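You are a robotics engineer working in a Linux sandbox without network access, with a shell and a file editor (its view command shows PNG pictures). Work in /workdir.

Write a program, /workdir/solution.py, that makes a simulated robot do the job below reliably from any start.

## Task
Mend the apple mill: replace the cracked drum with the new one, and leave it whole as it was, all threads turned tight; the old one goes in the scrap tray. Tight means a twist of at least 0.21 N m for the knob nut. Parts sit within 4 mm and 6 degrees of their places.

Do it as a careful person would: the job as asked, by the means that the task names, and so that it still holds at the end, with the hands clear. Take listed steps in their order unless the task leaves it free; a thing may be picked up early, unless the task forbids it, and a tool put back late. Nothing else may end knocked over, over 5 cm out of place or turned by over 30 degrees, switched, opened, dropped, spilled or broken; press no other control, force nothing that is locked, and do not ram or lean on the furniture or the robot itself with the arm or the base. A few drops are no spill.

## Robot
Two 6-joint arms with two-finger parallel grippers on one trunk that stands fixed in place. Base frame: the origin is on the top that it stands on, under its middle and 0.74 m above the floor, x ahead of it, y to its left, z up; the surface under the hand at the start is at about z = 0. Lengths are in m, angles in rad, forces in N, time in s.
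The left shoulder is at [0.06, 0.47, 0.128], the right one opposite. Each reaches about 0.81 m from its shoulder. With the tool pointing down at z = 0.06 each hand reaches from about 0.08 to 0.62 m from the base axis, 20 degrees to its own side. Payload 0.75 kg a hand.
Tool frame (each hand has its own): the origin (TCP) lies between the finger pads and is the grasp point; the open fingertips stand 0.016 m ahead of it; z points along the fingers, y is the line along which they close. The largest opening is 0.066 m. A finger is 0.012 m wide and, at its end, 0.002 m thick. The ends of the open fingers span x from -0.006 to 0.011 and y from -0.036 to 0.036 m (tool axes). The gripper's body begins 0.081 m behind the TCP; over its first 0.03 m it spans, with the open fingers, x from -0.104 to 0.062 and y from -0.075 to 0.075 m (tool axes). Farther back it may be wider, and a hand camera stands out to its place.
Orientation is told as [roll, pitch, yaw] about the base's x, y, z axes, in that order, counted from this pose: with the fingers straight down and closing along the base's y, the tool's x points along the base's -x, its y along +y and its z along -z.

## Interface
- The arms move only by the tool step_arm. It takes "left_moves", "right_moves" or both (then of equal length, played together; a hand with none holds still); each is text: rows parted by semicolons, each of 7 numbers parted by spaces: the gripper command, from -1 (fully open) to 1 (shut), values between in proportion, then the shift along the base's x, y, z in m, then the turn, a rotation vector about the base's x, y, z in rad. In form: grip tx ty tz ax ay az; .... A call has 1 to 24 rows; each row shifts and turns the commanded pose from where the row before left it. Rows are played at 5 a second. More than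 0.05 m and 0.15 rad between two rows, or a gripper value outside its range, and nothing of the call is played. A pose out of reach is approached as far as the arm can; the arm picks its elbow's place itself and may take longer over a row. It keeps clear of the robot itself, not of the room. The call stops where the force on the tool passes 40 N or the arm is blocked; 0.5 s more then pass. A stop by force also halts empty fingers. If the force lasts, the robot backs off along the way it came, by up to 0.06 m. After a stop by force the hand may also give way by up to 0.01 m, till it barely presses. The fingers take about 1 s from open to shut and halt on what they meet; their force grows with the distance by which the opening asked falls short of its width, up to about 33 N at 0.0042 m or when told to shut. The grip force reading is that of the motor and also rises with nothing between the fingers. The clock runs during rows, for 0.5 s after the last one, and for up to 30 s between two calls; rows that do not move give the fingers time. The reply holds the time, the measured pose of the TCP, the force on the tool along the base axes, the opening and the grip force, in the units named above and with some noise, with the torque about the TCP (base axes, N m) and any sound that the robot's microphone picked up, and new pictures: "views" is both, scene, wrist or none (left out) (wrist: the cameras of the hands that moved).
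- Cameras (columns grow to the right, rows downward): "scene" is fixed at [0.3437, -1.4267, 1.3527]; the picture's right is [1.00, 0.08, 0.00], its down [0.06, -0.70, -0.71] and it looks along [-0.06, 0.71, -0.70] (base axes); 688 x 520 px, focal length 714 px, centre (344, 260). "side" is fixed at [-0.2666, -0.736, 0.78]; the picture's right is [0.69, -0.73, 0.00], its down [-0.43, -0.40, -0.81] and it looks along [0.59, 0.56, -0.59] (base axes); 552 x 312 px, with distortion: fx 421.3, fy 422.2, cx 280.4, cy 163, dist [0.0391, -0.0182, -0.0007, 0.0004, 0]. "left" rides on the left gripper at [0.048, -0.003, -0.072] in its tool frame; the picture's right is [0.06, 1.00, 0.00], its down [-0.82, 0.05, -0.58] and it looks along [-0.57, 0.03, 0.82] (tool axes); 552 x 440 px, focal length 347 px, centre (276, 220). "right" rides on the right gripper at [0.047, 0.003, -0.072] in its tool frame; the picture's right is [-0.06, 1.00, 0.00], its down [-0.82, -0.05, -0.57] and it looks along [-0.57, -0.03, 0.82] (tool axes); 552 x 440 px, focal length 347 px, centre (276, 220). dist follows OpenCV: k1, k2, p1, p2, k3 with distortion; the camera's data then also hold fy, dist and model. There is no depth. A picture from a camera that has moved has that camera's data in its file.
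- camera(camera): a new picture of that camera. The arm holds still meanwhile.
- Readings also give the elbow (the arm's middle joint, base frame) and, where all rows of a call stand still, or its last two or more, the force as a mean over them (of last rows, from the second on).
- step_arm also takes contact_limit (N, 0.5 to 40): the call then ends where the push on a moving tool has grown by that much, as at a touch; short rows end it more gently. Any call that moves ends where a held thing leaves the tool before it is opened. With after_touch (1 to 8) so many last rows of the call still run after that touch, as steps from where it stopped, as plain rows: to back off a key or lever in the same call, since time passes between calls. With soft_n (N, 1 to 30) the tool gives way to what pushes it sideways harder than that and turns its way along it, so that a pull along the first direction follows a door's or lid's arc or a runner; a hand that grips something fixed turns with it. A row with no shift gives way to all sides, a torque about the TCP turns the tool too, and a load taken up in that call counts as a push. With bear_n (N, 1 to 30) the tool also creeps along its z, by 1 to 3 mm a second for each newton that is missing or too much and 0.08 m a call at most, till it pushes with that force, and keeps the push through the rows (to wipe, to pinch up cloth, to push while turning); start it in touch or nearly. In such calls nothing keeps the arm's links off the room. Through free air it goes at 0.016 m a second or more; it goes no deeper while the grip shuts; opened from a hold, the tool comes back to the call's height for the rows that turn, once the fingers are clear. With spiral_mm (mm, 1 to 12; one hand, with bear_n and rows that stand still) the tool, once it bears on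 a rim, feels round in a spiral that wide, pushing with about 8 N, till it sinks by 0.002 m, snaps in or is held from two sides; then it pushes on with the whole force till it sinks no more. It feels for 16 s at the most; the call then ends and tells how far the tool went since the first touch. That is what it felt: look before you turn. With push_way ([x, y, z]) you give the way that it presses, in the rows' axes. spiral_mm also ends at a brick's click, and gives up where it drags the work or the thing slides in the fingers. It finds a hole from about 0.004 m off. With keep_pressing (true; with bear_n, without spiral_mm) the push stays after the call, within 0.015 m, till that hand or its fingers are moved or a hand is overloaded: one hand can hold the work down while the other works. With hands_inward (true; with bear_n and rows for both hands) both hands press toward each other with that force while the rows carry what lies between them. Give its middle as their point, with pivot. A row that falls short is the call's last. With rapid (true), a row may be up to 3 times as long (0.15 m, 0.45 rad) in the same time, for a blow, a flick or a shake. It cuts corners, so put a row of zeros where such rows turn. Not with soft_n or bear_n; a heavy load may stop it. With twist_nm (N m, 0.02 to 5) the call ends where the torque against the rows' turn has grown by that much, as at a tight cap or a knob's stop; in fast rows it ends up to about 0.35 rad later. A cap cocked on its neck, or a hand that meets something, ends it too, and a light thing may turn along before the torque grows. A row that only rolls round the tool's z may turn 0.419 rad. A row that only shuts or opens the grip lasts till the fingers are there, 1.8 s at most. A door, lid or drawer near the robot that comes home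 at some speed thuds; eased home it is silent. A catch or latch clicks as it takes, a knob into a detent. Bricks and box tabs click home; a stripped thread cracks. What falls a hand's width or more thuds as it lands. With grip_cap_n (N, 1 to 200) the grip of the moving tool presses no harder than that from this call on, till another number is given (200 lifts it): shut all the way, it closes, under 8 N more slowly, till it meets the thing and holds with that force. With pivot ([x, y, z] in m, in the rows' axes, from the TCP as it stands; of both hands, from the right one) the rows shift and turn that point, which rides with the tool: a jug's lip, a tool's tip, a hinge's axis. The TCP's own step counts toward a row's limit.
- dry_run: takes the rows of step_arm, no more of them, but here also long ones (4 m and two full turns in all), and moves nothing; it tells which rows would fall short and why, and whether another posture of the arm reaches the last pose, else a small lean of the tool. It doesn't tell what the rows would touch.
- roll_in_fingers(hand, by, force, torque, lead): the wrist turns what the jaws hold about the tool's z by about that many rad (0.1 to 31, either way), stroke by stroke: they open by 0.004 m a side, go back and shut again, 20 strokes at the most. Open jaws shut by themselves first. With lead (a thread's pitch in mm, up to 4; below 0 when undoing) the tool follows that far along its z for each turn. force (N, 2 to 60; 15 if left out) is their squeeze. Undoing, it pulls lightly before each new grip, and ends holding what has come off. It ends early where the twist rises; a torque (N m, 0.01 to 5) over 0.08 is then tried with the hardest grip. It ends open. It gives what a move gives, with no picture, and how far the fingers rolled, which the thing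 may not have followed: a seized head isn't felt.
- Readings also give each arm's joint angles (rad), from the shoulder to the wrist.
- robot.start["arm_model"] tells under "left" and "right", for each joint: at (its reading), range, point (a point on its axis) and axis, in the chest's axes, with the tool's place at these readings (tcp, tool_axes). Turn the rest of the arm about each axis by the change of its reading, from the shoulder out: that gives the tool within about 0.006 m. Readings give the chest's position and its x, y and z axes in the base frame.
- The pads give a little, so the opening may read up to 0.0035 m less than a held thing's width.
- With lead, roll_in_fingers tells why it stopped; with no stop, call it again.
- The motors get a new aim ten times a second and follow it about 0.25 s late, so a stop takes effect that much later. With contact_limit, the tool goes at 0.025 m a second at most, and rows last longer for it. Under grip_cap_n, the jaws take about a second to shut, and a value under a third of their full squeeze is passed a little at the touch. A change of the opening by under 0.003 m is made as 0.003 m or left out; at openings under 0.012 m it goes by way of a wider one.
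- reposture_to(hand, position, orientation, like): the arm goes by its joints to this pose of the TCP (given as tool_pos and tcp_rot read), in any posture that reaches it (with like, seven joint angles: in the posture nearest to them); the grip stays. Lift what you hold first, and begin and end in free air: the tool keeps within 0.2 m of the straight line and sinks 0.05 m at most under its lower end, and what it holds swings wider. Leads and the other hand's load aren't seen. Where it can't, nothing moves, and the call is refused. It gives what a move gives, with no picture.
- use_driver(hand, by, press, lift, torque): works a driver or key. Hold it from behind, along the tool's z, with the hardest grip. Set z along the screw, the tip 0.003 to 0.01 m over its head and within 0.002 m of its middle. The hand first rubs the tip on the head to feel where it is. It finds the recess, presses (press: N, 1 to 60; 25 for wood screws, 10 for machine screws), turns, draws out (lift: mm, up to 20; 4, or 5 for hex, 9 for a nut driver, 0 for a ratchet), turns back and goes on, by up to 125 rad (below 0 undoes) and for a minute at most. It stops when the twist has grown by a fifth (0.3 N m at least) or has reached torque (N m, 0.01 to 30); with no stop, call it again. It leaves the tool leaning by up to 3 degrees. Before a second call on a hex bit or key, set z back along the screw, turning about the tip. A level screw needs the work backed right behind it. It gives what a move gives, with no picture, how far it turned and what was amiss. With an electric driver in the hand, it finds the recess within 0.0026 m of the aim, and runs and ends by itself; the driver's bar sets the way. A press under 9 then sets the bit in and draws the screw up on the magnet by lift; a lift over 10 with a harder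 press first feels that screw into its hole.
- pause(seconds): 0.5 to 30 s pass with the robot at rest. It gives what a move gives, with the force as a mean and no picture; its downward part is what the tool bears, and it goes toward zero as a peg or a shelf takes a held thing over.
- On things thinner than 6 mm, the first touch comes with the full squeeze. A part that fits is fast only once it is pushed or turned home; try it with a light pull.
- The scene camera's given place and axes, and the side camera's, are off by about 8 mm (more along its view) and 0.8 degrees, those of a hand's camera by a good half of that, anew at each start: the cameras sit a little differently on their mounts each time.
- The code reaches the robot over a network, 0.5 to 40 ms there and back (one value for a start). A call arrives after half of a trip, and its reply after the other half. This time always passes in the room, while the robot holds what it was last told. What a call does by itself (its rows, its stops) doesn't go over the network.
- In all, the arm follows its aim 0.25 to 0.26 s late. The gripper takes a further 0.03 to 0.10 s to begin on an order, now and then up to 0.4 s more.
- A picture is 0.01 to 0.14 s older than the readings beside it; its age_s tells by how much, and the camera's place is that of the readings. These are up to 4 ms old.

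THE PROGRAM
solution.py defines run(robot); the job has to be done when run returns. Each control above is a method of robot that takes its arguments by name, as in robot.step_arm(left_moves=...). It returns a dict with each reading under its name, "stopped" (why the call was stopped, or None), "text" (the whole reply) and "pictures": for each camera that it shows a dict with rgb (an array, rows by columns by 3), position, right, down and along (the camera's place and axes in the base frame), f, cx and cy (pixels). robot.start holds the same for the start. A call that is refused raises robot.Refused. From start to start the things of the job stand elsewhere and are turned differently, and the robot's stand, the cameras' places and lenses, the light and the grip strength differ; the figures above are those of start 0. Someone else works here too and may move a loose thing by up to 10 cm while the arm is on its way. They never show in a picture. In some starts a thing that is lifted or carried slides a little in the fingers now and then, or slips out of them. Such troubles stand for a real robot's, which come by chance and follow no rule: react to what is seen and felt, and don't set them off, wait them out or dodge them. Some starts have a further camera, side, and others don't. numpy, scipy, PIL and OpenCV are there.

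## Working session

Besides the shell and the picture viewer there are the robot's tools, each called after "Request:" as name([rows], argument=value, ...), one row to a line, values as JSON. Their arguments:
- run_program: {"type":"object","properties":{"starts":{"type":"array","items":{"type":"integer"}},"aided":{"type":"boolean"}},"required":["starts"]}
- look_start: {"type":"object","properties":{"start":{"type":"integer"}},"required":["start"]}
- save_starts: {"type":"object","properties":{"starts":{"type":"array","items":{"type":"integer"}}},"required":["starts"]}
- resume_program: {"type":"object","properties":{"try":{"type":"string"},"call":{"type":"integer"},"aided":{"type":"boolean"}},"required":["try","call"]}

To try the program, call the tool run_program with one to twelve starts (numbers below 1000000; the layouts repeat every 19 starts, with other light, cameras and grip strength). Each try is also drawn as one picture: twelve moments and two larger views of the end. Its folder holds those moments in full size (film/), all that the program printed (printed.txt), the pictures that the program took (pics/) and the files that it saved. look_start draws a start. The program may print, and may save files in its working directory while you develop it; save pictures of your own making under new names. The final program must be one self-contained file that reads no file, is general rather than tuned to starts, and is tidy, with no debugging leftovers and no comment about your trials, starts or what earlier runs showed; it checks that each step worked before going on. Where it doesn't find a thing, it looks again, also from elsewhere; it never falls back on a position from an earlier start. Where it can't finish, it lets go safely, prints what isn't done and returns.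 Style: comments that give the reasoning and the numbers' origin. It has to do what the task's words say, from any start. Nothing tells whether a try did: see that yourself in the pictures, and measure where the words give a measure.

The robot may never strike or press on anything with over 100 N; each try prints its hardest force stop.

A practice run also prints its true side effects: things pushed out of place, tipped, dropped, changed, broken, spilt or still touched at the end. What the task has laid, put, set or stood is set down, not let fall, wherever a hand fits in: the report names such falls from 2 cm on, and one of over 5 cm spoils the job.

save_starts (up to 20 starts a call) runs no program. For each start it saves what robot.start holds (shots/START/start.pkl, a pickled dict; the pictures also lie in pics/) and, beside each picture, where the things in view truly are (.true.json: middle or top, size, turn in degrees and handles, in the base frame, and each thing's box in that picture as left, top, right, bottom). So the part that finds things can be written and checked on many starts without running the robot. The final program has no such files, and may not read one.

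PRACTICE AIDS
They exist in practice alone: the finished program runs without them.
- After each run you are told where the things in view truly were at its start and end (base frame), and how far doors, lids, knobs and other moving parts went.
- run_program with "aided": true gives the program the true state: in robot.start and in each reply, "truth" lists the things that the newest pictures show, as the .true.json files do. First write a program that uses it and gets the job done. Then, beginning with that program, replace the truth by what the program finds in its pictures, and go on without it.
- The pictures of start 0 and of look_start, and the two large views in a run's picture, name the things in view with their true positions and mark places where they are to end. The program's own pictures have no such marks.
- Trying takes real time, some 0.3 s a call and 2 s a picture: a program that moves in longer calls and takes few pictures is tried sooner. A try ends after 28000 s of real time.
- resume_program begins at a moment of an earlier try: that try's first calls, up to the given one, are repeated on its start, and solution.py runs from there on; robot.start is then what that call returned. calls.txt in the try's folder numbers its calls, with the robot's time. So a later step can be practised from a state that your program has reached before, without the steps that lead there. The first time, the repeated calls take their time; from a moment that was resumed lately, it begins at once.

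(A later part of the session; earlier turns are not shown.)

```bash
cd /workdir && cat src/c_parts.py src/d_arm.py
```

```text
# ------------------------------------------------------------------ the things
# All poses are in the mill's frame: its origin is on the table under the hopper's
# middle, z is up, and the handwheel is on the -y side.  The sizes were measured by
# fitting these shapes to close pictures; they are good to about 0.3 mm.

AXLE_Z = 90.0
STUDS = (np.array([36.0, 58.0, 0.0]), np.array([-36.0, -58.0, 0.0]))
STUD_TOP = 140.2


def frame_shape():
    solids = [box(74.7, 74.6, (0, 7.3), GREEN)]
    for y in ((-63.8, -52.1), (52.1, 63.8)):
        solids.append(box(52.85, y, (7.3, AXLE_Z), GREEN, [box(6.5, y, (84, AXLE_Z))]))
    for x in ((-52.85, -49.5), (49.5, 52.85)):
        solids.append(box(x, 52.1, (50.8, 77.4), GREEN))
    for x, y in itertools.product((-65.1, 65.1), (-64.1, 64.1)):
        solids.append(rod(Z, (7.3, 9), 3.4, STEEL, at=(x, y, 0), facets=12))
    # Each side wall has a long stud and, opposite it, a short peg.
    for stud in STUDS:
        for at, top, radius in ((stud, STUD_TOP, 4), (stud * (-1, 1, 1), 101.6, 2.6)):
            solids.append(rod(Z, (AXLE_Z, top - 1.2), radius, STEEL, at=at, facets=16))
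            solids.append(rod(Z, (top - 1.2, top), (radius, radius - 1), STEEL, at=at, facets=16))
    return Shape(*solids)


def drum_shape(body, metal, tooth_top):
    """About the middle of its body; the square end is at -y.  Every other row of teeth
    is set off along the axle, so the teeth tell how the square is turned."""
    teeth = [box(1.2, (y - 3, y + 3), (21.8, tooth_top), metal).moved(turned(Y, row * 45))
             for row in range(8) for y in np.arange(-2.5, 3) * 15 + (-3.5 if row % 2 else 2.5)]
    return Shape(rod(Y, 48.4, 22.3, body, facets=32), rod(Y, (-79.4, 68.5), 5.9, metal),
                 box(3.95, (-102.8, -79.4), 3.95, metal), *teeth)


def hopper_shape():
    """About the middle of its underside."""
    inside = Solid(slab((-26, 26), (-40, 40), 7.7), slab((-66, 66), (-40, 40), 55.6))
    holes = [box(26, 40, (0, 7.7))] + [rod(Z, (0, 7.7), 4.7, at=stud, facets=16) for stud in STUDS]
    return Shape(box(51.8, 67.9, (0, 7.7), WOOD, holes),
                 Solid(slab((-31.3, 31.3), (-45.7, 45.7), 7.7), slab((-71.4, 71.4), (-45.7, 45.7), 55.6), WOOD, [inside]))


def wheel_shape():
    """About the middle of its hub; the crank handle hangs below it."""
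    spoke = box((10.9, 41), 2.55, 3.75, RED)
    return Shape(rod(Y, 5.75, 49.9, RED, [rod(Y, 5.75, 40.4, facets=32)], facets=48),
                 box(10.9, 9.8, 10.9, RED, [box(4.45, 9.8, 4.45)]),
                 *(spoke.moved(turned(Y, angle)) for angle in range(0, 360, 90)),
                 rod(Y, (-27.6, -2.55), (8, 5.2), WOOD, at=(0, 0, -27.8), facets=16),
                 rod(Y, (-35.8, -27.6), (6.45, 8), WOOD, at=(0, 0, -27.8), facets=16))


def nut_shape():
    """About its foot.  The head's eight lobes are made of two solids with four each."""
    rim = np.array([apply(turned(Z, lobe + side), (14.4 if side else 16.5) * X)
                    for lobe in range(0, 360, 90) for side in (-22.5, 0, 22.5)])
    half = Solid(rim + 60.3 * Z, rim + 79.8 * Z, BLACK)
    return Shape(rod(Z, (1, 60.3), 8.05, STEEL), half, half.moved(turned(Z, 45)), creases=False)


def stand_shape():
    rails = [box(69.7, y, (4, 36), BROWN, [box(x, y, (29, 36)) for x in ((-46.6, -33.4), (33.4, 46.6))])
             for y in ((-64.3, -54.5), (54.5, 64.3))]
    return Shape(box(75, 69, (0, 4), BROWN), *rails)


FRAME = frame_shape()
HOPPER = hopper_shape()
WHEEL = wheel_shape()
CAP = Shape(box(51.5, 6.85, (0, 28), OCHRE,
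                [box(6.8, 6.85, (0, 6.6))] + [rod(Z, (0, 28), 4.75, at=(x, 0, 0), facets=16) for x in (-36, 36)]))
RING = Shape(rod(Y, 5.85, 12, OCHRE, [rod(Y, 5.85, 6.7)]))
NUT = nut_shape()
OLD_DRUM, NEW_DRUM = drum_shape(BROWN, RUST, 22.6), drum_shape(WOOD, STEEL, 25)
STAND = stand_shape()
# The tray's edges are rounded, so only its silhouette is sharp.
TRAY = Shape(Solid(slab((-47, 47), (-112, 112), 0), slab((-50, 50), (-115, 115), 25), RED, [box(45, 110, (4, 25))]),
             creases=False)
BLOCK = Shape(box(50, 37, (0, 18), BROWN, [box(34, (-33.9, -21.2), (4, 18)), box(7, (7.3, 32.2), (14.6, 18))]))
LEAFLET = Shape(Solid(slab((-210, 210), (-95, -92), 0), slab((-210, 210), (51, 54), 263), PAPER))
# What the robot has on the table, in its own frame: a mast that leans back, and each
# arm's foot with a case behind it.
ROBOT = Shape(rod(Z, (0, 45), 44, STEEL), rod(Z, (45, 100), 34, BLACK),
              rod(Z, (0, 560), 25, BLACK).moved(pose(70 * Z) @ turned(Y, -16)),
              *(solid for y in (-470, 470) for solid in (rod(Z, (0, 20), 105, BLACK, at=(60, y, 0), facets=8),
                                                         rod(Z, (20, 110), 60, BLACK, at=(60, y, 0), facets=8),
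                                                         box((-130, -20), (y - 55, y + 55), (0, 70), BLACK))))


def fingers(opening, back=-24.0):
    """The two fingers in the tool's frame, from their tips to `back`."""
    share = (15.8 - back) / 39.2
    x = (-1.4 - 13.7 * share, 8.6 + 7.8 * share)
    sides = ((opening / 2 + 0.15, opening / 2 + 1.65), (opening / 2 + 0.15 + 3.7 * share, opening / 2 + 1.65 + 17.1 * share))
    return Shape(*(Solid(slab((-1.4, 8.6), np.multiply(sides[0], s), 15.8), slab(x, np.multiply(sides[1], s), back), BLACK)
                   for s in (-1, 1)), creases=False)


@cache
def hand_solids(opening):
    """The whole hand: the fingers, the body as the task gives it, and the two cameras' cases."""
    return (*fingers(opening, -81).solids, box((-104, 62), 75, (-111, -81)), box((-125, 62), 75, (-200, -111)),
            box((32, 64), 20, (-95, -62)))


# ------------------------------------------------------------------ how they are handled

DOWN = np.diag([-1.0, 1.0, -1.0])   # the tool's axes with the fingers straight down


def above(place, heading=0):
    """The tool pointing down; at heading 0 it closes along y, with its camera on the -x side."""
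    return pose(place) @ turned(Z, heading) @ pose(rotation=DOWN)


def turns(axis, step, end=360, start=0):
    return [turned(axis, angle) for angle in np.arange(start, end, step)]


@dataclass(eq=False)
class Grasp:
    tool: np.ndarray    # its pose in the part's frame
    width: float        # what the opening reads with the part between the fingers
    opening: float      # of the fingers as they come and go


def grasps(tools, leans, pinch, width, opening):
    """Ways to put the tool's point `pinch` where one of `tools` is, with the camera on either
    side, leaning about the line along which the fingers close."""
    return [Grasp(tool @ side @ turned(Y, lean) @ pose(np.negative(pinch)), width, opening)
            for tool in tools for side in turns(Z, 180) for lean in leans]


@dataclass(eq=False)
class Kind:
    shape: Shape
    downs: tuple = (-Z,)        # what may point down on the table: first as wanted, then each a quarter turn farther off
    spins: tuple = (SAME,)      # turns that leave it so alike that only a close look tells
    twins: tuple = (SAME,)      # turns that change nothing
    ways: tuple = ()            # to grasp it
    axis: tuple = (0, 0, 0)     # along which it may slide and about which it may roll

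    @cached_property
    def grasps(self):
        """Those of its ways in which the open hand keeps off the part itself."""
        return [grasp for grasp in self.ways
                if min(solid.outside(apply(inv(grasp.tool), self.shape.skin[0])).min() for solid in hand_solids(grasp.opening)) > 1]

    @cached_property
    def rests(self):
        upright = [pose(rotation=turn(swing(unit(down), -Z) if down[2] < 0.99 else np.pi * Y)) for down in self.downs]
        return [shifted(t, -apply(t, self.shape.corners)[:, 2].min() * Z) for t in upright]

    def tilt(self, where, down):
        """The turn that makes `down` point down; a roll about the axis does not count."""
        down = unit(down)
        if any(self.axis):
            across = np.eye(3) - np.outer(self.axis, self.axis)
            down = down - across @ down + np.linalg.norm(across @ down) * unit(across @ -where[2, :3])
        return swing(where[:3, :3] @ down, -Z)

    def levelled(self, where):
        """A pose on the table without the small tilt that its measuring gave it."""
        tilt = min((self.tilt(where, down) for down in self.downs), key=np.linalg.norm)
        return nudged(where, np.r_[0, 0, 0, tilt]) if np.linalg.norm(tilt) < 4 * DEG else where


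# Grasps that lean by 45 degrees or more are for a part that has fallen over: it is taken
# leaning one way and set down leaning the other, which gives it a quarter turn.
# The pads' middle lies 2.5 mm off the TCP, and the fingertips 16 mm ahead of it.
PADS, TIPS = (2.5, 0, 0), (3.3, 0, 12)

# The nut is held on two lobes a side, with the fingertips 4 mm below its head: lower, they
# would brush the hopper.  Fallen, it lies on head and foot, and is taken by the sleeve.
NUT_GRIP = 72.0
NUT_KIND = Kind(NUT, downs=(-Z, np.array([0.917, 0.38, -0.12]), Z), twins=turns(Z, 45), spins=turns(Z, 11.25, 45), axis=Z,
                ways=grasps([above(NUT_GRIP * Z, heading) for heading in np.arange(22.5, 180, 45)], [0], (0, 0, 0), 30.5, 46)
                + grasps([above(38 * Z, heading) for heading in np.arange(0, 180, 22.5)], (-60, 60, -120, 120), (3.3, 0, 10), 15.5, 32))
# The hopper is too wide for the fingers, so it is taken by one of its two upright walls.
HOPPER_KIND = Kind(HOPPER, ways=grasps([above((0, y, 48)) for y in (-42.85, 42.85)], (0, -15, 15, -30, 30), PADS, 5.3, 26))
# The wheel is taken by its rim, with its middle so far off the tool's axis that the camera
# sees both ends of the rim.  Fallen, it lies on hub or handle, and a finger goes between two spokes.
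WHEEL_KIND = Kind(WHEEL, downs=(-Z, X - Z, -X - Z, X + Z, Z - X, Y, np.array([0, -0.92, 0.39])), spins=turns(Y, 15), axis=Y,
                  ways=grasps([roll @ above((0, 0, 0)) for roll in turns(Y, 15, 121, -120)], [0], (-12.4, 0, 46.3), 11.5, 36)
                  + grasps([roll @ above((45.2, 0, 0), 90) for roll in turns(Y, 90, start=45)], (-50, 50, -130, 130), TIPS, 9.5, 24))
# The ring is taken by the fingertips, leaning so that the camera looks into its bore.
RING_KIND = Kind(RING, downs=(-Z, Y), twins=[flip @ roll for flip in turns(Z, 180) for roll in turns(Y, 15)], axis=Y,
                 ways=grasps([roll @ above((0, 0, 0), 90) for roll in turns(Y, 15)], (-20, -30, -55), (-1, 0, 11), 22.7, 38))
# A cap is taken by the fingertips and toward its stud, where the drum leaves room for a finger.
# One that lies on its side can only be stood on its end, and from there be laid upright.
CAP_KIND = Kind(CAP, downs=(-Z, -X, Y, Z),
                ways=grasps([above((21, 0, 24))], (0, -15, 15, -30, 30, -45, 45), TIPS, 13.7, 27)
                + grasps([pose((21, 0, 6))], (0, -45, 45), TIPS, 13.7, 27)
                + grasps([pose((21, -1.5, 14)) @ turned(X, -90)], (0, -45, 45), TIPS, 27.7, 44))
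# With its teeth a drum is a prism of sixteen faces, and lies still only on one of them.
DRUM_FACES = turns(Y, 22.5, start=11.25)
OLD_DRUM_KIND, NEW_DRUM_KIND = (
    Kind(shape, twins=turns(Y, 90), spins=[flip @ roll for flip in turns(Z, 180) for roll in turns(Y, 15, 90)], axis=Y,
         ways=grasps([roll @ above((0, -4, 0), 90) for roll in DRUM_FACES], (0, -15, 15, -30, 30), (2.5, 0, 9), 46, 60))
    for shape in (OLD_DRUM, NEW_DRUM))


# ------------------------------------------------------------------ the arms

UPPER_ARM, ELBOW_OFFSET, FOREARM, WRIST = 300.0, 59.55, 300.0, 199.7   # from the arm model
JOINT_LIMITS = np.array([(-3.0, 3.0), (-1.75, 1.18), (0.32, 3.05), (-3.0, 3.0), (0.2, 2.15), (-3.0, 3.0)])
# The elbow reads 0.2 when the arm is straight; the robot follows well only from 13 degrees more.
LEAST_BEND = 0.42
# Fitted to slow moves both ways, in rad: how far each joint sags behind its aim for each
# metre of the lever that the arm's weight has on it, and how far the aim must lead before
# friction lets it move, without load and for each metre of that lever.
SAG = np.array([0, 55.0, 36.0, 70.0, 30.0, 0]) / 1000
DRAG = np.array([2.0, 4.7, 2.0, 2.7, 2.9, 2.4]) / 1000
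DRAG_BY_LOAD = np.array([0, 28.0, 13.0, 0, 30.0, 0]) / 1000
WIDEST = 66.0
# The doubt about an arm before it has looked: where its base stands in the mill's frame,
# the zero of each joint, and the camera's seat on the hand.
ARM_DOUBT = np.r_[[20.0] * 3, 1 * DEG, 1 * DEG, 4 * DEG, [3 * DEG] * 6, [4.0] * 3, [0.4 * DEG] * 3]
# What those terms leave unexplained at the tool.
ARM_SCATTER = spread(0.7, 0.25)


class Trouble(Exception):
    """A step that did not work."""


class Stopped(Trouble):
    """A move that the robot ended early."""


def slopes(function, x, step=1e-5):
    """The matrix that tells how a pose changes with the numbers it depends on."""
    here = function(x)
    return np.array([change_to(function(x + step * e), here) / step for e in np.eye(len(x))]).T


def finger_shadow(view, tool, opening):
    """The pixels that the hand's own fingers cover."""
    mask = np.zeros(view.blind.shape, np.uint8)
    for finger, border in zip(fingers(opening).solids, (-999, 999)):
        corners = view.project(apply(tool, finger.corners))[0]
        tip, inner_tip, outer, inner = corners[[2, 0, 6, 4]]
        # Behind the tapered part each finger has a square heel.
        heel = tip + 1.45 * (outer - tip)
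        edge = [corners[1], tip, heel, heel + (border, 0), (heel[0] + border, 999), inner_tip + 4 * (inner - inner_tip), inner_tip]
        cv2.fillPoly(mask, [np.int32(np.round(edge))], 1)
    return cv2.dilate(mask, np.ones((7, 7), np.uint8)) > 0


class Arm:
    """One arm.  Its readings are off by degrees, so it learns its own errors from what
    its camera sees, and is always told where the tool is truly to go."""

    def __init__(self, robot, name):
        self.robot, self.name = robot, name
        self.side = 1 if name == "left" else -1
        self.shoulder = (np.array(robot.start["arm_model"][name]["point"][1]) + robot.start["chest position"]) * 1000
        self.grip, self.held = -1.0, None
        self.read(robot.start)
        self.aim, self.bias = self.q, np.zeros(6)
        view = View(robot.start["pictures"][name])
        self.first_mount, self.tint, self.mount_mark = inv(self.forward(self.q)) @ view.camera, view.table_tint(), None
        self.begin(SAME)

    def begin(self, base):
        """Forgets what it has learnt, and takes the robot to stand at about this pose."""
        self.first_base, self.local, self.marks = base, SAME, []
        self.errors, self.errors_cov = np.zeros(18), np.diag(ARM_DOUBT ** 2)

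    # -- kinematics

    def forward(self, q):
        """The tool's pose in the robot's own reckoning."""
        about_z = -self.side * Z
        upper = turn(about_z * q[0]) @ turn(Y * q[1])
        fore = upper @ turn(Y * q[2])
        hand = fore @ turn(about_z * q[3]) @ turn(Y * q[4]) @ turn(about_z * q[5])
        return pose(self.shoulder + upper @ (ELBOW_OFFSET, 0, UPPER_ARM) + fore[:, 2] * FOREARM + hand[:, 2] * WRIST, hand)

    def links(self, q):
        """The places of the elbow and the wrist, and the joints' axes."""
        about_z = -self.side * Z
        upper = turn(about_z * q[0]) @ turn(Y * q[1])
        fore = upper @ turn(Y * q[2])
        bent = fore @ turn(about_z * q[3]) @ turn(Y * q[4])
        elbow = self.shoulder + upper @ (ELBOW_OFFSET, 0, UPPER_ARM)
        return elbow, elbow + fore[:, 2] * FOREARM, np.array([about_z, upper[:, 1], upper[:, 1], fore @ about_z, bent[:, 1], bent[:, 2]])

    def inverse(self, tool):
        """Elbow-up joint angles for a pose; past full reach the arm is just stretched."""
        wrist = tool[:3, 3] - WRIST * tool[:3, 2] - self.shoulder
        upper, span = np.hypot(UPPER_ARM, ELBOW_OFFSET), np.linalg.norm(wrist)
        bend = np.arccos(np.clip((span ** 2 - upper ** 2 - FOREARM ** 2) / (2 * upper * FOREARM), -1, 1))
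        kink, heading = np.arctan2(ELBOW_OFFSET, UPPER_ARM), np.arctan2(wrist[1], wrist[0])
        lift = np.arccos(wrist[2] / span) - np.arctan2(FOREARM * np.sin(bend), upper + FOREARM * np.cos(bend)) - kink
        hand = (turn(Z * heading) @ turn(Y * (lift + bend + kink))).T @ tool[:3, :3]
        roll = -self.side * np.arctan2(hand[2, 1], -hand[2, 0])
        return np.array([-self.side * heading, lift, bend + kink, -self.side * np.arctan2(hand[1, 2], hand[0, 2]),
                         np.arccos(np.clip(hand[2, 2], -1, 1)), roll])

    @property
    def base(self):
        return self.local @ nudged(self.first_base, self.errors[:6])

    @property
    def mount(self):
        return nudged(self.first_mount, self.errors[12:])

    @property
    def tool(self):
        return self.tool_at(self.q)

    def tool_at(self, q):
        return self.base @ self.forward(q + self.errors[6:12])

    def joints_for(self, tool):
        return wrapped(self.inverse(inv(self.base) @ tool) - self.errors[6:12])

    @staticmethod
    def allowed(q):
        return bool(((q > JOINT_LIMITS[:, 0]) & (q < JOINT_LIMITS[:, 1])).all())

    def effort(self, tool):
        """How awkward a pose is: nothing with the elbow well bent, the tool upright and the
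        wrist far from its stops; infinite out of reach."""
        if tool[2, 2] > -0.3:
            return np.inf
        q = self.joints_for(tool)
        if not self.allowed(q) or q[2] < LEAST_BEND or abs(q[5]) > 2.9:
            return np.inf
        awkward = (1.2 - q[2]) / 0.35, (q[2] - 2.3) / 0.3, np.arccos(min(-tool[2, 2], 1)) / (25 * DEG), (abs(q[5]) - 2.4) / 0.4
        return float((np.maximum(awkward, 0) ** 2).sum())

    def within_reach(self, tool):
        """The pose, leaning outward as far as it takes to reach it.  It leans about what the
        hand holds, so that this stays where it was meant to be."""
        pivot = (tool @ self.held.pose if self.held else tool)[:3, 3]
        across = unit(np.cross(pivot - apply(self.base, self.shoulder), Z))
        for lean in range(50):
            leaning = pose(pivot) @ turned(across, lean) @ shifted(tool, -pivot)
            q = self.joints_for(leaning)
            if q[2] > LEAST_BEND + 0.08 and q[4] < JOINT_LIMITS[4, 1] - 0.05:
                break
        return leaning

    # -- learning its errors

    def camera_for(self, q, errors):
        return nudged(self.first_base, errors[:6]) @ self.forward(q + errors[6:12]) @ nudged(self.first_mount, errors[12:])

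    def place_camera(self, view):
        """Gives one of its views the camera's pose, and the doubt about it, as known by now."""
        tool = self.tool_at(view.joints)
        by_errors = slopes(lambda errors: self.camera_for(view.joints, errors), self.errors)
        view.camera = tool @ self.mount
        view.doubt = by_errors @ self.errors_cov @ by_errors.T + carried(ARM_SCATTER, tool, view.camera)

    def look(self):
        self.play([self.aim], views="wrist")
        view = View(self.reply["pictures"][self.name], self.tint)
        view.joints = self.q
        self.place_camera(view)
        view.blind = finger_shadow(view, self.tool, self.opening)
        return view

    def seat_camera(self):
        """The fingers show in every picture, which tells how the camera sits on the hand."""
        view = View(self.reply["pictures"][self.name], self.tint)
        view.camera, view.doubt = self.first_mount, np.diag(ARM_DOUBT[12:] ** 2)
        cov, found = locate(view, fingers(self.opening), SAME, view.doubt_at(SAME)).alone()
        cov = carried(cov + spread(0.2, 0.4), SAME, self.first_mount)
        self.mount_mark = inv(found) @ self.first_mount, np.linalg.inv(np.linalg.cholesky(cov))
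        self.fit()

    def learn(self, view, seen):
        """Takes in a sighting of the mill, which truly stands at the origin."""
        seen_cov, found = seen.alone()
        scatter = carried(ARM_SCATTER, self.tool_at(view.joints), SAME)
        # Sightings from one posture err alike, so a new one takes the place of its nearest.
        gaps = [np.linalg.norm(q - view.joints) for q, _, _ in self.marks]
        if gaps and (min(gaps) < 0.04 or len(gaps) >= 30):
            del self.marks[np.argmin(gaps)]
        self.marks.append((view.joints, inv(view.camera) @ found, np.linalg.inv(np.linalg.cholesky(seen_cov + scatter))))
        self.fit()
        # The rest of the misfit belongs to this posture, and holds for moves near it.
        rest = change_to(SAME, self.camera_for(view.joints, self.errors) @ self.marks[-1][1])
        self.local = nudged(SAME, scatter @ np.linalg.solve(seen_cov + scatter, rest))
        self.place_camera(view)

    def fit(self):
        def misfits(errors):
            rows = [errors / ARM_DOUBT]
            if self.mount_mark:
                rows.append(self.mount_mark[1] @ change_to(nudged(self.first_mount, errors[12:]), self.mount_mark[0]))
            for q, mill, scale in self.marks:
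                row = scale @ change_to(self.camera_for(q, errors) @ mill, SAME)
                # A sighting that is far out counts less.
                rows.append(row / (1 + row @ row / 25) ** 0.25)
            return np.concatenate(rows)

        result = least_squares(misfits, self.errors, x_scale=ARM_DOUBT, max_nfev=12 if len(self.marks) < 6 else 3)
        self.errors, self.errors_cov = result.x, np.linalg.inv(result.jac.T @ result.jac)

    # -- moving

    def read(self, reply):
        def get(key):
            return np.array(reply[f"{self.name}_{key}"])
        # The tool's pose is read more finely than the joints are, so it refines them.
        told = pose(get("tool_pos") * 1000, Rotation.from_euler("xyz", get("tcp_rot")).as_matrix() @ DOWN)
        q = np.delete(get("joint angles"), 2)
        fine = np.repeat([1 / 0.05, 1 / 0.0005], 3)
        rows = slopes(self.forward, q) * fine[:, None]
        self.q = q + np.linalg.solve(rows.T @ rows + np.eye(6) / 0.001 ** 2, rows.T @ (fine * change_to(told, self.forward(q))))
        self.opening, self.squeeze = float(get("opening")) * 1000, float(get("finger_force"))
        self.force, self.torque, self.reply = get("ft_force"), get("wrist_torque"), reply

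    def call(self, method, **arguments):
        try:
            reply = getattr(self.robot, method)(**arguments)
        except self.robot.Refused as refusal:
            raise Trouble(f"{method} was refused: {refusal}") from None
        self.read(reply)
        return reply

    def anchor(self):
        """Rows count from the commanded pose, which is not told at the start; this sets it."""
        self.aim, self.bias = self.q + self.friction(self.q)[0] - self.bias, np.zeros(6)
        aim = self.forward(self.aim)
        self.call("reposture_to", hand=self.name, position=list(aim[:3, 3] / 1000),
                  orientation=list(Rotation.from_matrix(aim[:3, :3] @ DOWN).as_euler("xyz")),
                  like=list(np.insert(self.q, 2, 0)))

    def play(self, aims, **options):
        """Sends a row for each set of joint aims."""
        for first in range(0, len(aims), 24):
            rows = []
            for aim in aims[first:first + 24]:
                change = change_to(self.forward(aim), self.forward(self.aim))
                rows.append(" ".join(f"{v:.7f}" for v in (self.grip, *change[:3] / 1000, *change[3:])))
                self.aim = aim
            reply = self.call("step_arm", **{f"{self.name}_moves": "; ".join(rows)}, **options)
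            stopped = reply["stopped"] or ("out of reach" if "out of reach" in reply["text"] else None)
            if stopped:
                # A stop moves the commanded pose to the measured one, from which the arm would sag.
                self.anchor()
            if self.has_dropped():
                raise Trouble(f"the {self.held.name} has slipped out of the fingers")
            if stopped:
                raise Stopped(f"the {self.name} arm stopped: {stopped}")

    def has_dropped(self):
        return self.held and self.opening < 0.5 * self.held.grasp.width

    def friction(self, q):
        """The middle and the half width of the band in which each joint's aim may lead it
        without moving it."""
        elbow, wrist, axes = self.links(q)
        hand = wrist + 110 * axes[5]
        arms = [0 * X, (elbow + hand) / 2 - self.shoulder, hand - elbow, hand - wrist, hand - wrist, 0 * X]
        lever_arm = (np.cross(arms, -Z) * axes).sum(1) / 1000
        return self.bias - SAG * lever_arm, DRAG + DRAG_BY_LOAD * abs(lever_arm)

    def follow(self, path, speed, free=True, **options):
        """Runs through joint angles at `speed` mm a row, each joint's aim leading it by
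        what friction takes, so that the tool keeps to the path."""
        if self.allowed(self.q) and not self.allowed(path[-1]):
            raise Trouble(f"the {self.name} arm does not reach so far")
        path = np.array([self.q, *path])
        tools = [self.forward(q) for q in path]
        steps = [change_to(b, a) for a, b in zip(tools, tools[1:])]
        travel = np.cumsum([0] + [max(np.linalg.norm(s[:3]), 230 * np.linalg.norm(s[3:]), 1e-6) for s in steps])
        # Fast moves begin and end gently.
        rows = int(np.ceil(travel[-1] / speed)) + (3 if speed > 8 else 0)
        pace = np.minimum(np.minimum(np.arange(rows) + 1, rows - np.arange(rows)), 3 if speed > 8 else 1)
        marks = np.cumsum(pace) / pace.sum() * travel[-1]
        middle, band = self.friction(self.q)
        at, side, aims = self.q, np.clip((self.aim - middle - self.q) / band, -1, 1), []
        driven = np.zeros(6, bool)
        for q in np.array([np.interp(marks, travel, joint) for joint in path.T]).T:
            # The band is known to about 2 mrad, so it is not crossed for less than that.
            moves = (abs(q - at) > 0.0015) | ((q - at) * side > 0) & (abs(side) > 0.6)
            side, at, driven = np.where(moves, np.sign(q - at), side), np.where(moves, q, at), driven | moves
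            middle, band = self.friction(q)
            aims.append(at + middle + side * band)
        self.play(aims, **options)
        if free:
            # The true command wanders off the one sent by some tenths of a mm a call.
            self.bias = self.bias + np.where(driven, 0.7, 0.3) * np.clip(at - self.q, -0.015, 0.015)

    def line(self, goal, start=None):
        """Joint angles along the straight way between two poses; the wrist rolls evenly."""
        start = self.tool if start is None else start
        change = np.r_[goal[:3, 3] - start[:3, 3], swing(start[:3, 2], goal[:3, 2])]
        rolls = self.joints_for(start)[5], self.joints_for(goal)[5]
        steps = max(np.linalg.norm(change[:3]) / 6, np.linalg.norm(change[3:]) / 0.05, abs(rolls[1] - rolls[0]) / 0.1)
        return [np.r_[self.joints_for(nudged(start, change * share))[:5], np.interp(share, (0, 1), rolls)]
                for share in np.linspace(0, 1, 2 + int(steps))[1:]]

    def slide(self, goal, speed=6.0, free=True):
        self.follow(self.line(goal), speed, free)

    def settle(self, goal, way, within, point=(0, 0, 16), tries=5):
        """Brings a point of the tool to within so many mm of the line that runs through its goal
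        along `way`.  A joint at rest sticks and then jumps, so each try backs off 4 mm
        and comes in moving."""
        for attempt in range(tries):
            miss = change_to(goal @ pose(point), self.tool @ pose(point))
            along = miss[:3] @ way
            near = np.linalg.norm(miss[:3] - along * way) < within and abs(along) < 1.5 and np.linalg.norm(miss[3:]) < 0.8 * DEG
            if near or attempt > 1 and along > 3:
                return
            self.follow([self.joints_for(shifted(goal, -4 * way)), self.joints_for(goal)], 2)

    def open_to(self, opening, **options):
        self.grip = float(np.clip(1 - 2 * opening / WIDEST, -1, 1))
        self.play([self.aim], **options)
```

```bash
cd /workdir && cat src/e_bench.py
```

```text
# ------------------------------------------------------------------ the bench, and planning on it

HOVER = 50.0    # how far back from a grasp the hand waits to look
# Someone may move a loose thing unseen, so the hands cross the table above the tallest part on it:
# the wheel on its rim.
CROSSING = 120.0


@dataclass(eq=False)
class Thing:
    name: str
    kind: Kind
    pose: np.ndarray = None     # in the mill's frame, or while it is held in the tool's; None till found
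    place: "Place" = None       # what it sits in; None on the bare table
    places: list = field(default_factory=list)  # that it has been in or on its way to
    holder: Arm = None
    grasp: Grasp = None
    gripped: np.ndarray = None  # its pose in the tool's frame when it was taken, or last slid
    sure: bool = True           # has a close look told which way round it is?
    lost: bool = False
    faint: bool = False         # was it missed by a look although it was there?
    tight: bool = False

    @property
    def where(self):
        return self.pose if self.holder is None else self.holder.tool @ self.pose

    def place_at(self, where):
        return next((place for place in reversed(self.places) if place.holds(where)), None)


@dataclass(eq=False)
class Place:
    host: Thing                 # None for the bare table
    poses: list                 # that a part may take there, in the host's frame
    length: float = 0.0         # of the way from the part's first touch to such a pose
    way: tuple = (0, 0, -1)     # along which it goes in, in the host's frame
    tip: tuple = None           # the part's point that has to meet a hole or a stud, if any has to
    push: float = 2.0           # how far past the pose it is pushed to be sure that it is home
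    turning: bool = True        # has the part to turn as the host turns?
    lean: float = 35.0          # how far the tool may lean there, in degrees
    play: float = 4.0           # how far beside its way a part is still in it
    costs: list = None          # of the poses, where some are better than others

    @property
    def slid(self):
        """How far the host has slid along the way in.  The drum has play along its axle, and
        what goes on the axle is to end where it was in the mill, wherever the drum is."""
        host = self.host
        return (host.pose - host.place.seat)[:3, 3] @ self.way if host and host.place and not host.holder else 0.0

    @property
    def depth(self):
        return self.length - self.slid

    @property
    def origin(self):
        return SAME if self.host is None else self.host.pose @ pose(np.multiply(self.way, -self.slid))

    @property
    def inward(self):
        return self.origin[:3, :3] @ self.way

    @property
    def seat(self):
        return self.origin @ self.poses[0]

    def holds(self, where):
        """Is a part with this pose in the place, or on its way into it?"""
        off = np.array([(self.origin @ local - where)[:3, 3] for local in self.poses])
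        along = off @ self.inward
        return bool(((along > -6) & (along < self.depth) & (np.linalg.norm(np.cross(off, self.inward), axis=1) < self.play)).any())

    def ends(self, tool):
        """The tool's poses with the part home, and where it first touches."""
        return tool, shifted(tool, -self.depth * self.inward)

    def effort(self, arm, tool):
        return max(map(arm.effort, self.ends(tool))) if -tool[2, 2] > np.cos(self.lean * DEG) else np.inf


TABLE_TOP = Place(None, [], lean=72)


@dataclass
class Move:
    place: Place
    arm: Arm
    grasp: Grasp
    local: np.ndarray   # the part's pose in the place
    twin: np.ndarray    # the turn, of those that change nothing, with which it goes there


def joined(things):
    """One shape made of several things that stand fast together."""
    return Shape(*(solid.moved(thing.pose) for thing in things for solid in thing.kind.shape.solids))


def looking(target, distance, heading, slant, aside=0):
    """The tool's pose from which its camera sees a point, `slant` degrees off straight down, in
    the upper half of the picture, which the fingers leave free, and `aside` degrees off its middle."""
    view = pose(target) @ turned(Z, heading) @ turned(Y, -slant) @ pose(distance * Z)
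    return view @ turned(X, aside) @ turned(Y, 20) @ pose(rotation=DOWN) @ pose((-47.6, 0, 71.7))


def hand_corners(opening):
    return np.vstack([solid.corners for solid in hand_solids(round(opening))])


def lowest_point(arm, tool):
    """The height of the hand or of its load, whichever is lower."""
    load = apply(arm.held.pose, arm.held.kind.shape.corners) if arm.held else np.zeros((0, 3))
    return apply(tool, np.vstack([hand_corners(arm.opening), load]))[:, 2].min()


class Bench:
    """What is known of the things on the table, and how the arms get about among them."""

    def __init__(self, robot):
        self.robot = robot
        self.arms = [Arm(robot, name) for name in ("left", "right")]
        self.trunk = Thing("robot", Kind(ROBOT), SAME)
        self.frame = Thing("mill", Kind(FRAME), SAME)
        self.tray = Thing("scrap tray", Kind(TRAY))
        self.leaflet = Thing("leaflet", Kind(LEAFLET))
        self.stand = Thing("drum stand", Kind(STAND))
        self.block = Thing("slotted block", Kind(BLOCK))
        self.new_drum = Thing("new drum", NEW_DRUM_KIND)

        def fitted(name, kind, host, where, length, **details):
            place = Place(host, [where], length, **details)
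            return Thing(name, kind, place.seat, place, [place])

        # The lengths are from where a stud's top, the axle's end or a wall's edge is first met.
        self.old_drum = fitted("cracked drum", OLD_DRUM_KIND, self.frame, pose(AXLE_Z * Z), 25)
        self.caps = [fitted("bearing cap", CAP_KIND, self.frame, side @ pose((0, STUDS[0][1], AXLE_Z)), STUD_TOP - AXLE_Z,
                            tip=(36, 0, 0)) for side in turns(Z, 180)]
        self.ring = fitted("spacer ring", RING_KIND, self.old_drum, pose(-72.6 * Y), 36,
                           way=Y, tip=(0, 5.85, 0), push=0.5, turning=False)
        self.wheel = fitted("handwheel", WHEEL_KIND, self.old_drum, pose(-91.2 * Y), 21.5, way=Y, tip=(0, 9.8, 0), push=0.5)
        self.hopper = fitted("hopper", HOPPER_KIND, self.frame, pose(118 * Z), STUD_TOP - 118, tip=(0, 0, 0))
        self.nuts = [fitted("knob nut", NUT_KIND, self.frame, pose(stud + 126 * Z), STUD_TOP - 126, tip=(0, 0, 0), lean=5)
                     for stud in STUDS]
        self.parts = [self.old_drum, *self.caps, self.ring, self.wheel, self.hopper, *self.nuts]
        self.loose = [self.tray, self.leaflet, self.stand, self.block, self.new_drum]
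        self.scrap = Place(self.tray, [pose(27.5 * Z) @ side @ pose(17 * Y) @ roll for side in turns(Z, 180) for roll in DRUM_FACES[:4]],
                           21, play=32)
        self.shunned = np.zeros((0, 3))     # spots on the table that did not look bare

    def bodies(self, but=()):
        return [(thing.kind.shape, thing.where) for thing in (self.trunk, self.frame, *self.parts, *self.loose)
                if thing.pose is not None and thing not in but]

    def in_mill(self, thing):
        return thing is self.frame or bool(thing and thing.place and self.in_mill(thing.place.host))

    # -- room

    def obstacles(self, but=()):
        return np.vstack([apply(where, shape.skin[0]) for shape, where in self.bodies(but)])

    @staticmethod
    def clearance(points, arm, tool, opening, load=None):
        """About how near the hand, its load and the forearm come to the points and to the table."""
        groups = [(hand_solids(round(opening)), hand_corners(opening), tool)]
        if load:
            groups.append((load.kind.shape.solids, load.kind.shape.corners, tool @ load.pose))
        least = 40.0
        for solids, corners, where in groups:
            local = apply(inv(where), points)
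            local = local[((local > corners.min(0) - 30) & (local < corners.max(0) + 30)).all(1)]
            least = min(least, apply(where, corners)[:, 2].min(), *(solid.outside(local).min(initial=40) for solid in solids))
        # The forearm with its motors is about 90 mm thick.
        elbow, wrist = apply(arm.base, arm.links(arm.joints_for(tool) + arm.errors[6:12])[:2])
        high = points[points[:, 2] > min(elbow[2], wrist[2]) - 85] - elbow
        along = np.clip(high @ (wrist - elbow) / FOREARM ** 2, 0, 1)
        return min(least, np.linalg.norm(high - np.outer(along, wrist - elbow), axis=1).min(initial=85) - 45)

    def free_table(self, thing, rest):
        """A few spots with room round them, near the mill, and for each arm within easy reach."""
        # The wheel needs the space before it to come off and go on.
        points = np.vstack([self.obstacles([thing]), WHEEL.skin[0] + (0, -130, AXLE_Z), self.shunned])
        spots = apply(self.trunk.pose, np.mgrid[40:521:15, -450:451:15, 0:1].reshape(3, -1).T)

        def cells(at):
            return tuple(np.moveaxis(np.clip(at[..., :2] / 4 + 250.5, 0, 499).astype(int), -1, 0))

        bare = np.ones((500, 500), np.uint8)
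        bare[cells(points[points[:, 2] < 330])] = 0
        distance = 4 * cv2.distanceTransform(bare, cv2.DIST_L2, 5)
        ways = [yaw @ rest for yaw in turns(Z, 45)]
        room = np.array([distance[cells(spots[:, None] + apply(way, thing.kind.shape.skin[0][::9]))].min(1) for way in ways]).T
        # The open fingers need 45 mm beside a thing; more makes every grasp possible.
        cost = np.where(room < 25, np.inf, (np.maximum(75 - room, 0) / 15) ** 2) + (spots ** 2).sum(1, keepdims=True) / 200 ** 2
        chosen = set()
        for arm in self.arms:
            span = np.linalg.norm((spots - apply(arm.base, arm.shoulder))[:, :2], axis=1)
            left = cost.min(1) + np.isinf(cost).mean(1) * 2 + (np.maximum(abs(span - 370) - 110, 0) / 30) ** 2
            for _ in range(5):
                best = left.argmin()
                chosen.update((best, way) for way in np.flatnonzero(np.isfinite(cost[best])))
                left[np.linalg.norm(spots - spots[best], axis=1) < 80] = np.inf
        return replace(TABLE_TOP, poses=[pose(spots[k]) @ ways[way] for k, way in chosen], costs=[cost[k] for k in chosen])

    # -- choosing how to take a thing and where to put it

    def choose(self, thing, place, points, onward=()):
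        """The move into a place that has the least effort and the most room among the points, and after
        which a move to one of the `onward` places is open, if any are named; None if no arm can do it."""
        origin, host = thing.place or TABLE_TOP, place.origin

        def crowding(arm, grasp, where, at):
            tool = where @ grasp.tool
            room = min(self.clearance(points, arm, arm.within_reach(tool @ pose(-HOVER * Z)), WIDEST),
                       *(self.clearance(points, arm, end, grasp.opening) for end in at.ends(tool)))
            return np.inf if room < 0.5 else (max(14 - room, 0) / 4) ** 2

        @cache
        def crowding_at_source(arm, grasp):
            return 0 if thing.holder else crowding(arm, grasp, thing.pose, origin)

        @cache
        def leads_on(i):
            there = replace(thing, pose=host @ place.poses[i], place=None, holder=None)
            return not onward or any(self.choose(there, better, points) for better in onward)

        if thing.holder:
            holds = [(0, thing.holder, replace(thing.grasp, tool=inv(thing.pose)))]
        else:
            holds = [(origin.effort(arm, thing.pose @ grasp.tool), arm, grasp) for arm in self.arms for grasp in thing.kind.grasps]
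        moves = []
        for cost, arm, grasp in (hold for hold in holds if np.isfinite(hold[0])):
            roll = arm.joints_for(thing.where @ grasp.tool)[5]
            for (i, local), twin in itertools.product(enumerate(place.poses), thing.kind.twins if place.host else [SAME]):
                tool = host @ local @ twin @ grasp.tool
                total = cost + place.effort(arm, tool) + (0 if place.costs is None else place.costs[i])
                if np.isfinite(total):
                    moves.append((total + 0.15 * abs(arm.joints_for(tool)[5] - roll), i, Move(place, arm, grasp, local, twin)))
        # Room takes long to work out, so that is done only for moves that may still be the best.
        least, best = np.inf, None
        for total, i, move in sorted(moves, key=lambda item: item[0]):
            if total < least and (total := total + crowding_at_source(move.arm, move.grasp)) < least:
                total += crowding(move.arm, move.grasp, host @ move.local @ move.twin, place)
                if total < least and leads_on(i):
                    least, best = total, move
        return best

    def plan(self, thing, place):
        """The next move toward a place: straight there if it can be; else to the table for a new grip, as
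        nearly upright as can be, and best so that a better move can follow.  A part that
        cannot be made out in the fingers needs a new grip in any case."""
        points = self.obstacles([thing])
        targets = [place] if place.host and not thing.lost else []
        targets += [self.free_table(thing, rest) for rest in thing.kind.rests]
        for foresight, (k, target) in itertools.product((True, False), enumerate(targets)):
            if move := self.choose(thing, target, points, targets[:k] if foresight else ()):
                return move
        raise Trouble(f"no arm can take the {thing.name} where it is to go")

    # -- getting there

    def route(self, arm, goal):
        """The lowest clear way up, across and down, as three lists of joint angles."""
        points, start = self.obstacles([arm.held]), arm.tool

        def room(tool):
            return self.clearance(points, arm, tool, arm.opening, arm.held)

        # A fast move keeps 20 mm off everything, but its ends may lie in narrow places.
        ends = [(end, min(room(end), 5) - 2) for end in (start, goal)]

        def clear(path):
            for q in path[::-2]:
                tool = arm.tool_at(q)
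                needed = min(least + 0.2 * np.linalg.norm(change_to(tool, end) * (1, 1, 0, 0, 0, 80)) for end, least in ends)
                if not arm.allowed(q) or room(tool) < min(needed, 20):
                    return False
            return True

        far = np.linalg.norm((goal - start)[:2, 3]) > 60
        lowest = max(end[2, 3] + far * max(CROSSING - lowest_point(arm, end), 0) for end in (start, goal))
        # A swing of the first joint to either side gets round the mast.
        for detour, height in itertools.product((0, 0.3, -0.3, 0.6, -0.6), np.arange(lowest, max(lowest + 1, 400), 20)):
            up, over = (end if height < end[2, 3] + 1 else arm.within_reach(shifted(end, (height - end[2, 3]) * Z))
                        for end in (start, goal))
            first, last = arm.joints_for(up), arm.joints_for(over)
            shares = np.linspace(0, 1, 3 + int(np.linalg.norm((last - first) * (50, 50, 30, 20, 20, 10)) + 100 * abs(detour)))
            across = [first + share * (last - first) + detour * np.sin(share * np.pi) * np.eye(6)[0] for share in shares]
            down = arm.line(goal, over)
            if clear(across) and clear(down):
                return arm.line(up), across, down
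        raise Trouble(f"the {arm.name} arm has no clear way")

    def travel(self, arm, goal):
        """Takes a hand to a pose some way off, after the other one has made room."""
        for other in self.arms:
            if other is not arm:
                self.rest(other)
        self.go(arm, goal)

    def go(self, arm, goal):
        for leg, speed in zip(self.route(arm, goal), (10, 18, 12) if arm.held else (16, 27, 16)):
            if abs(np.array(leg) - arm.q).max() > 0.01:
                arm.follow(leg, speed)
        arm.local = SAME
        arm.anchor()

    def rest(self, arm):
        """Out to its own side, higher than anything on the table."""
        aside = self.trunk.pose @ above((300, arm.side * 500, 330))
        if apart(arm.tool, aside)[0] > 60:
            self.go(arm, aside)
```

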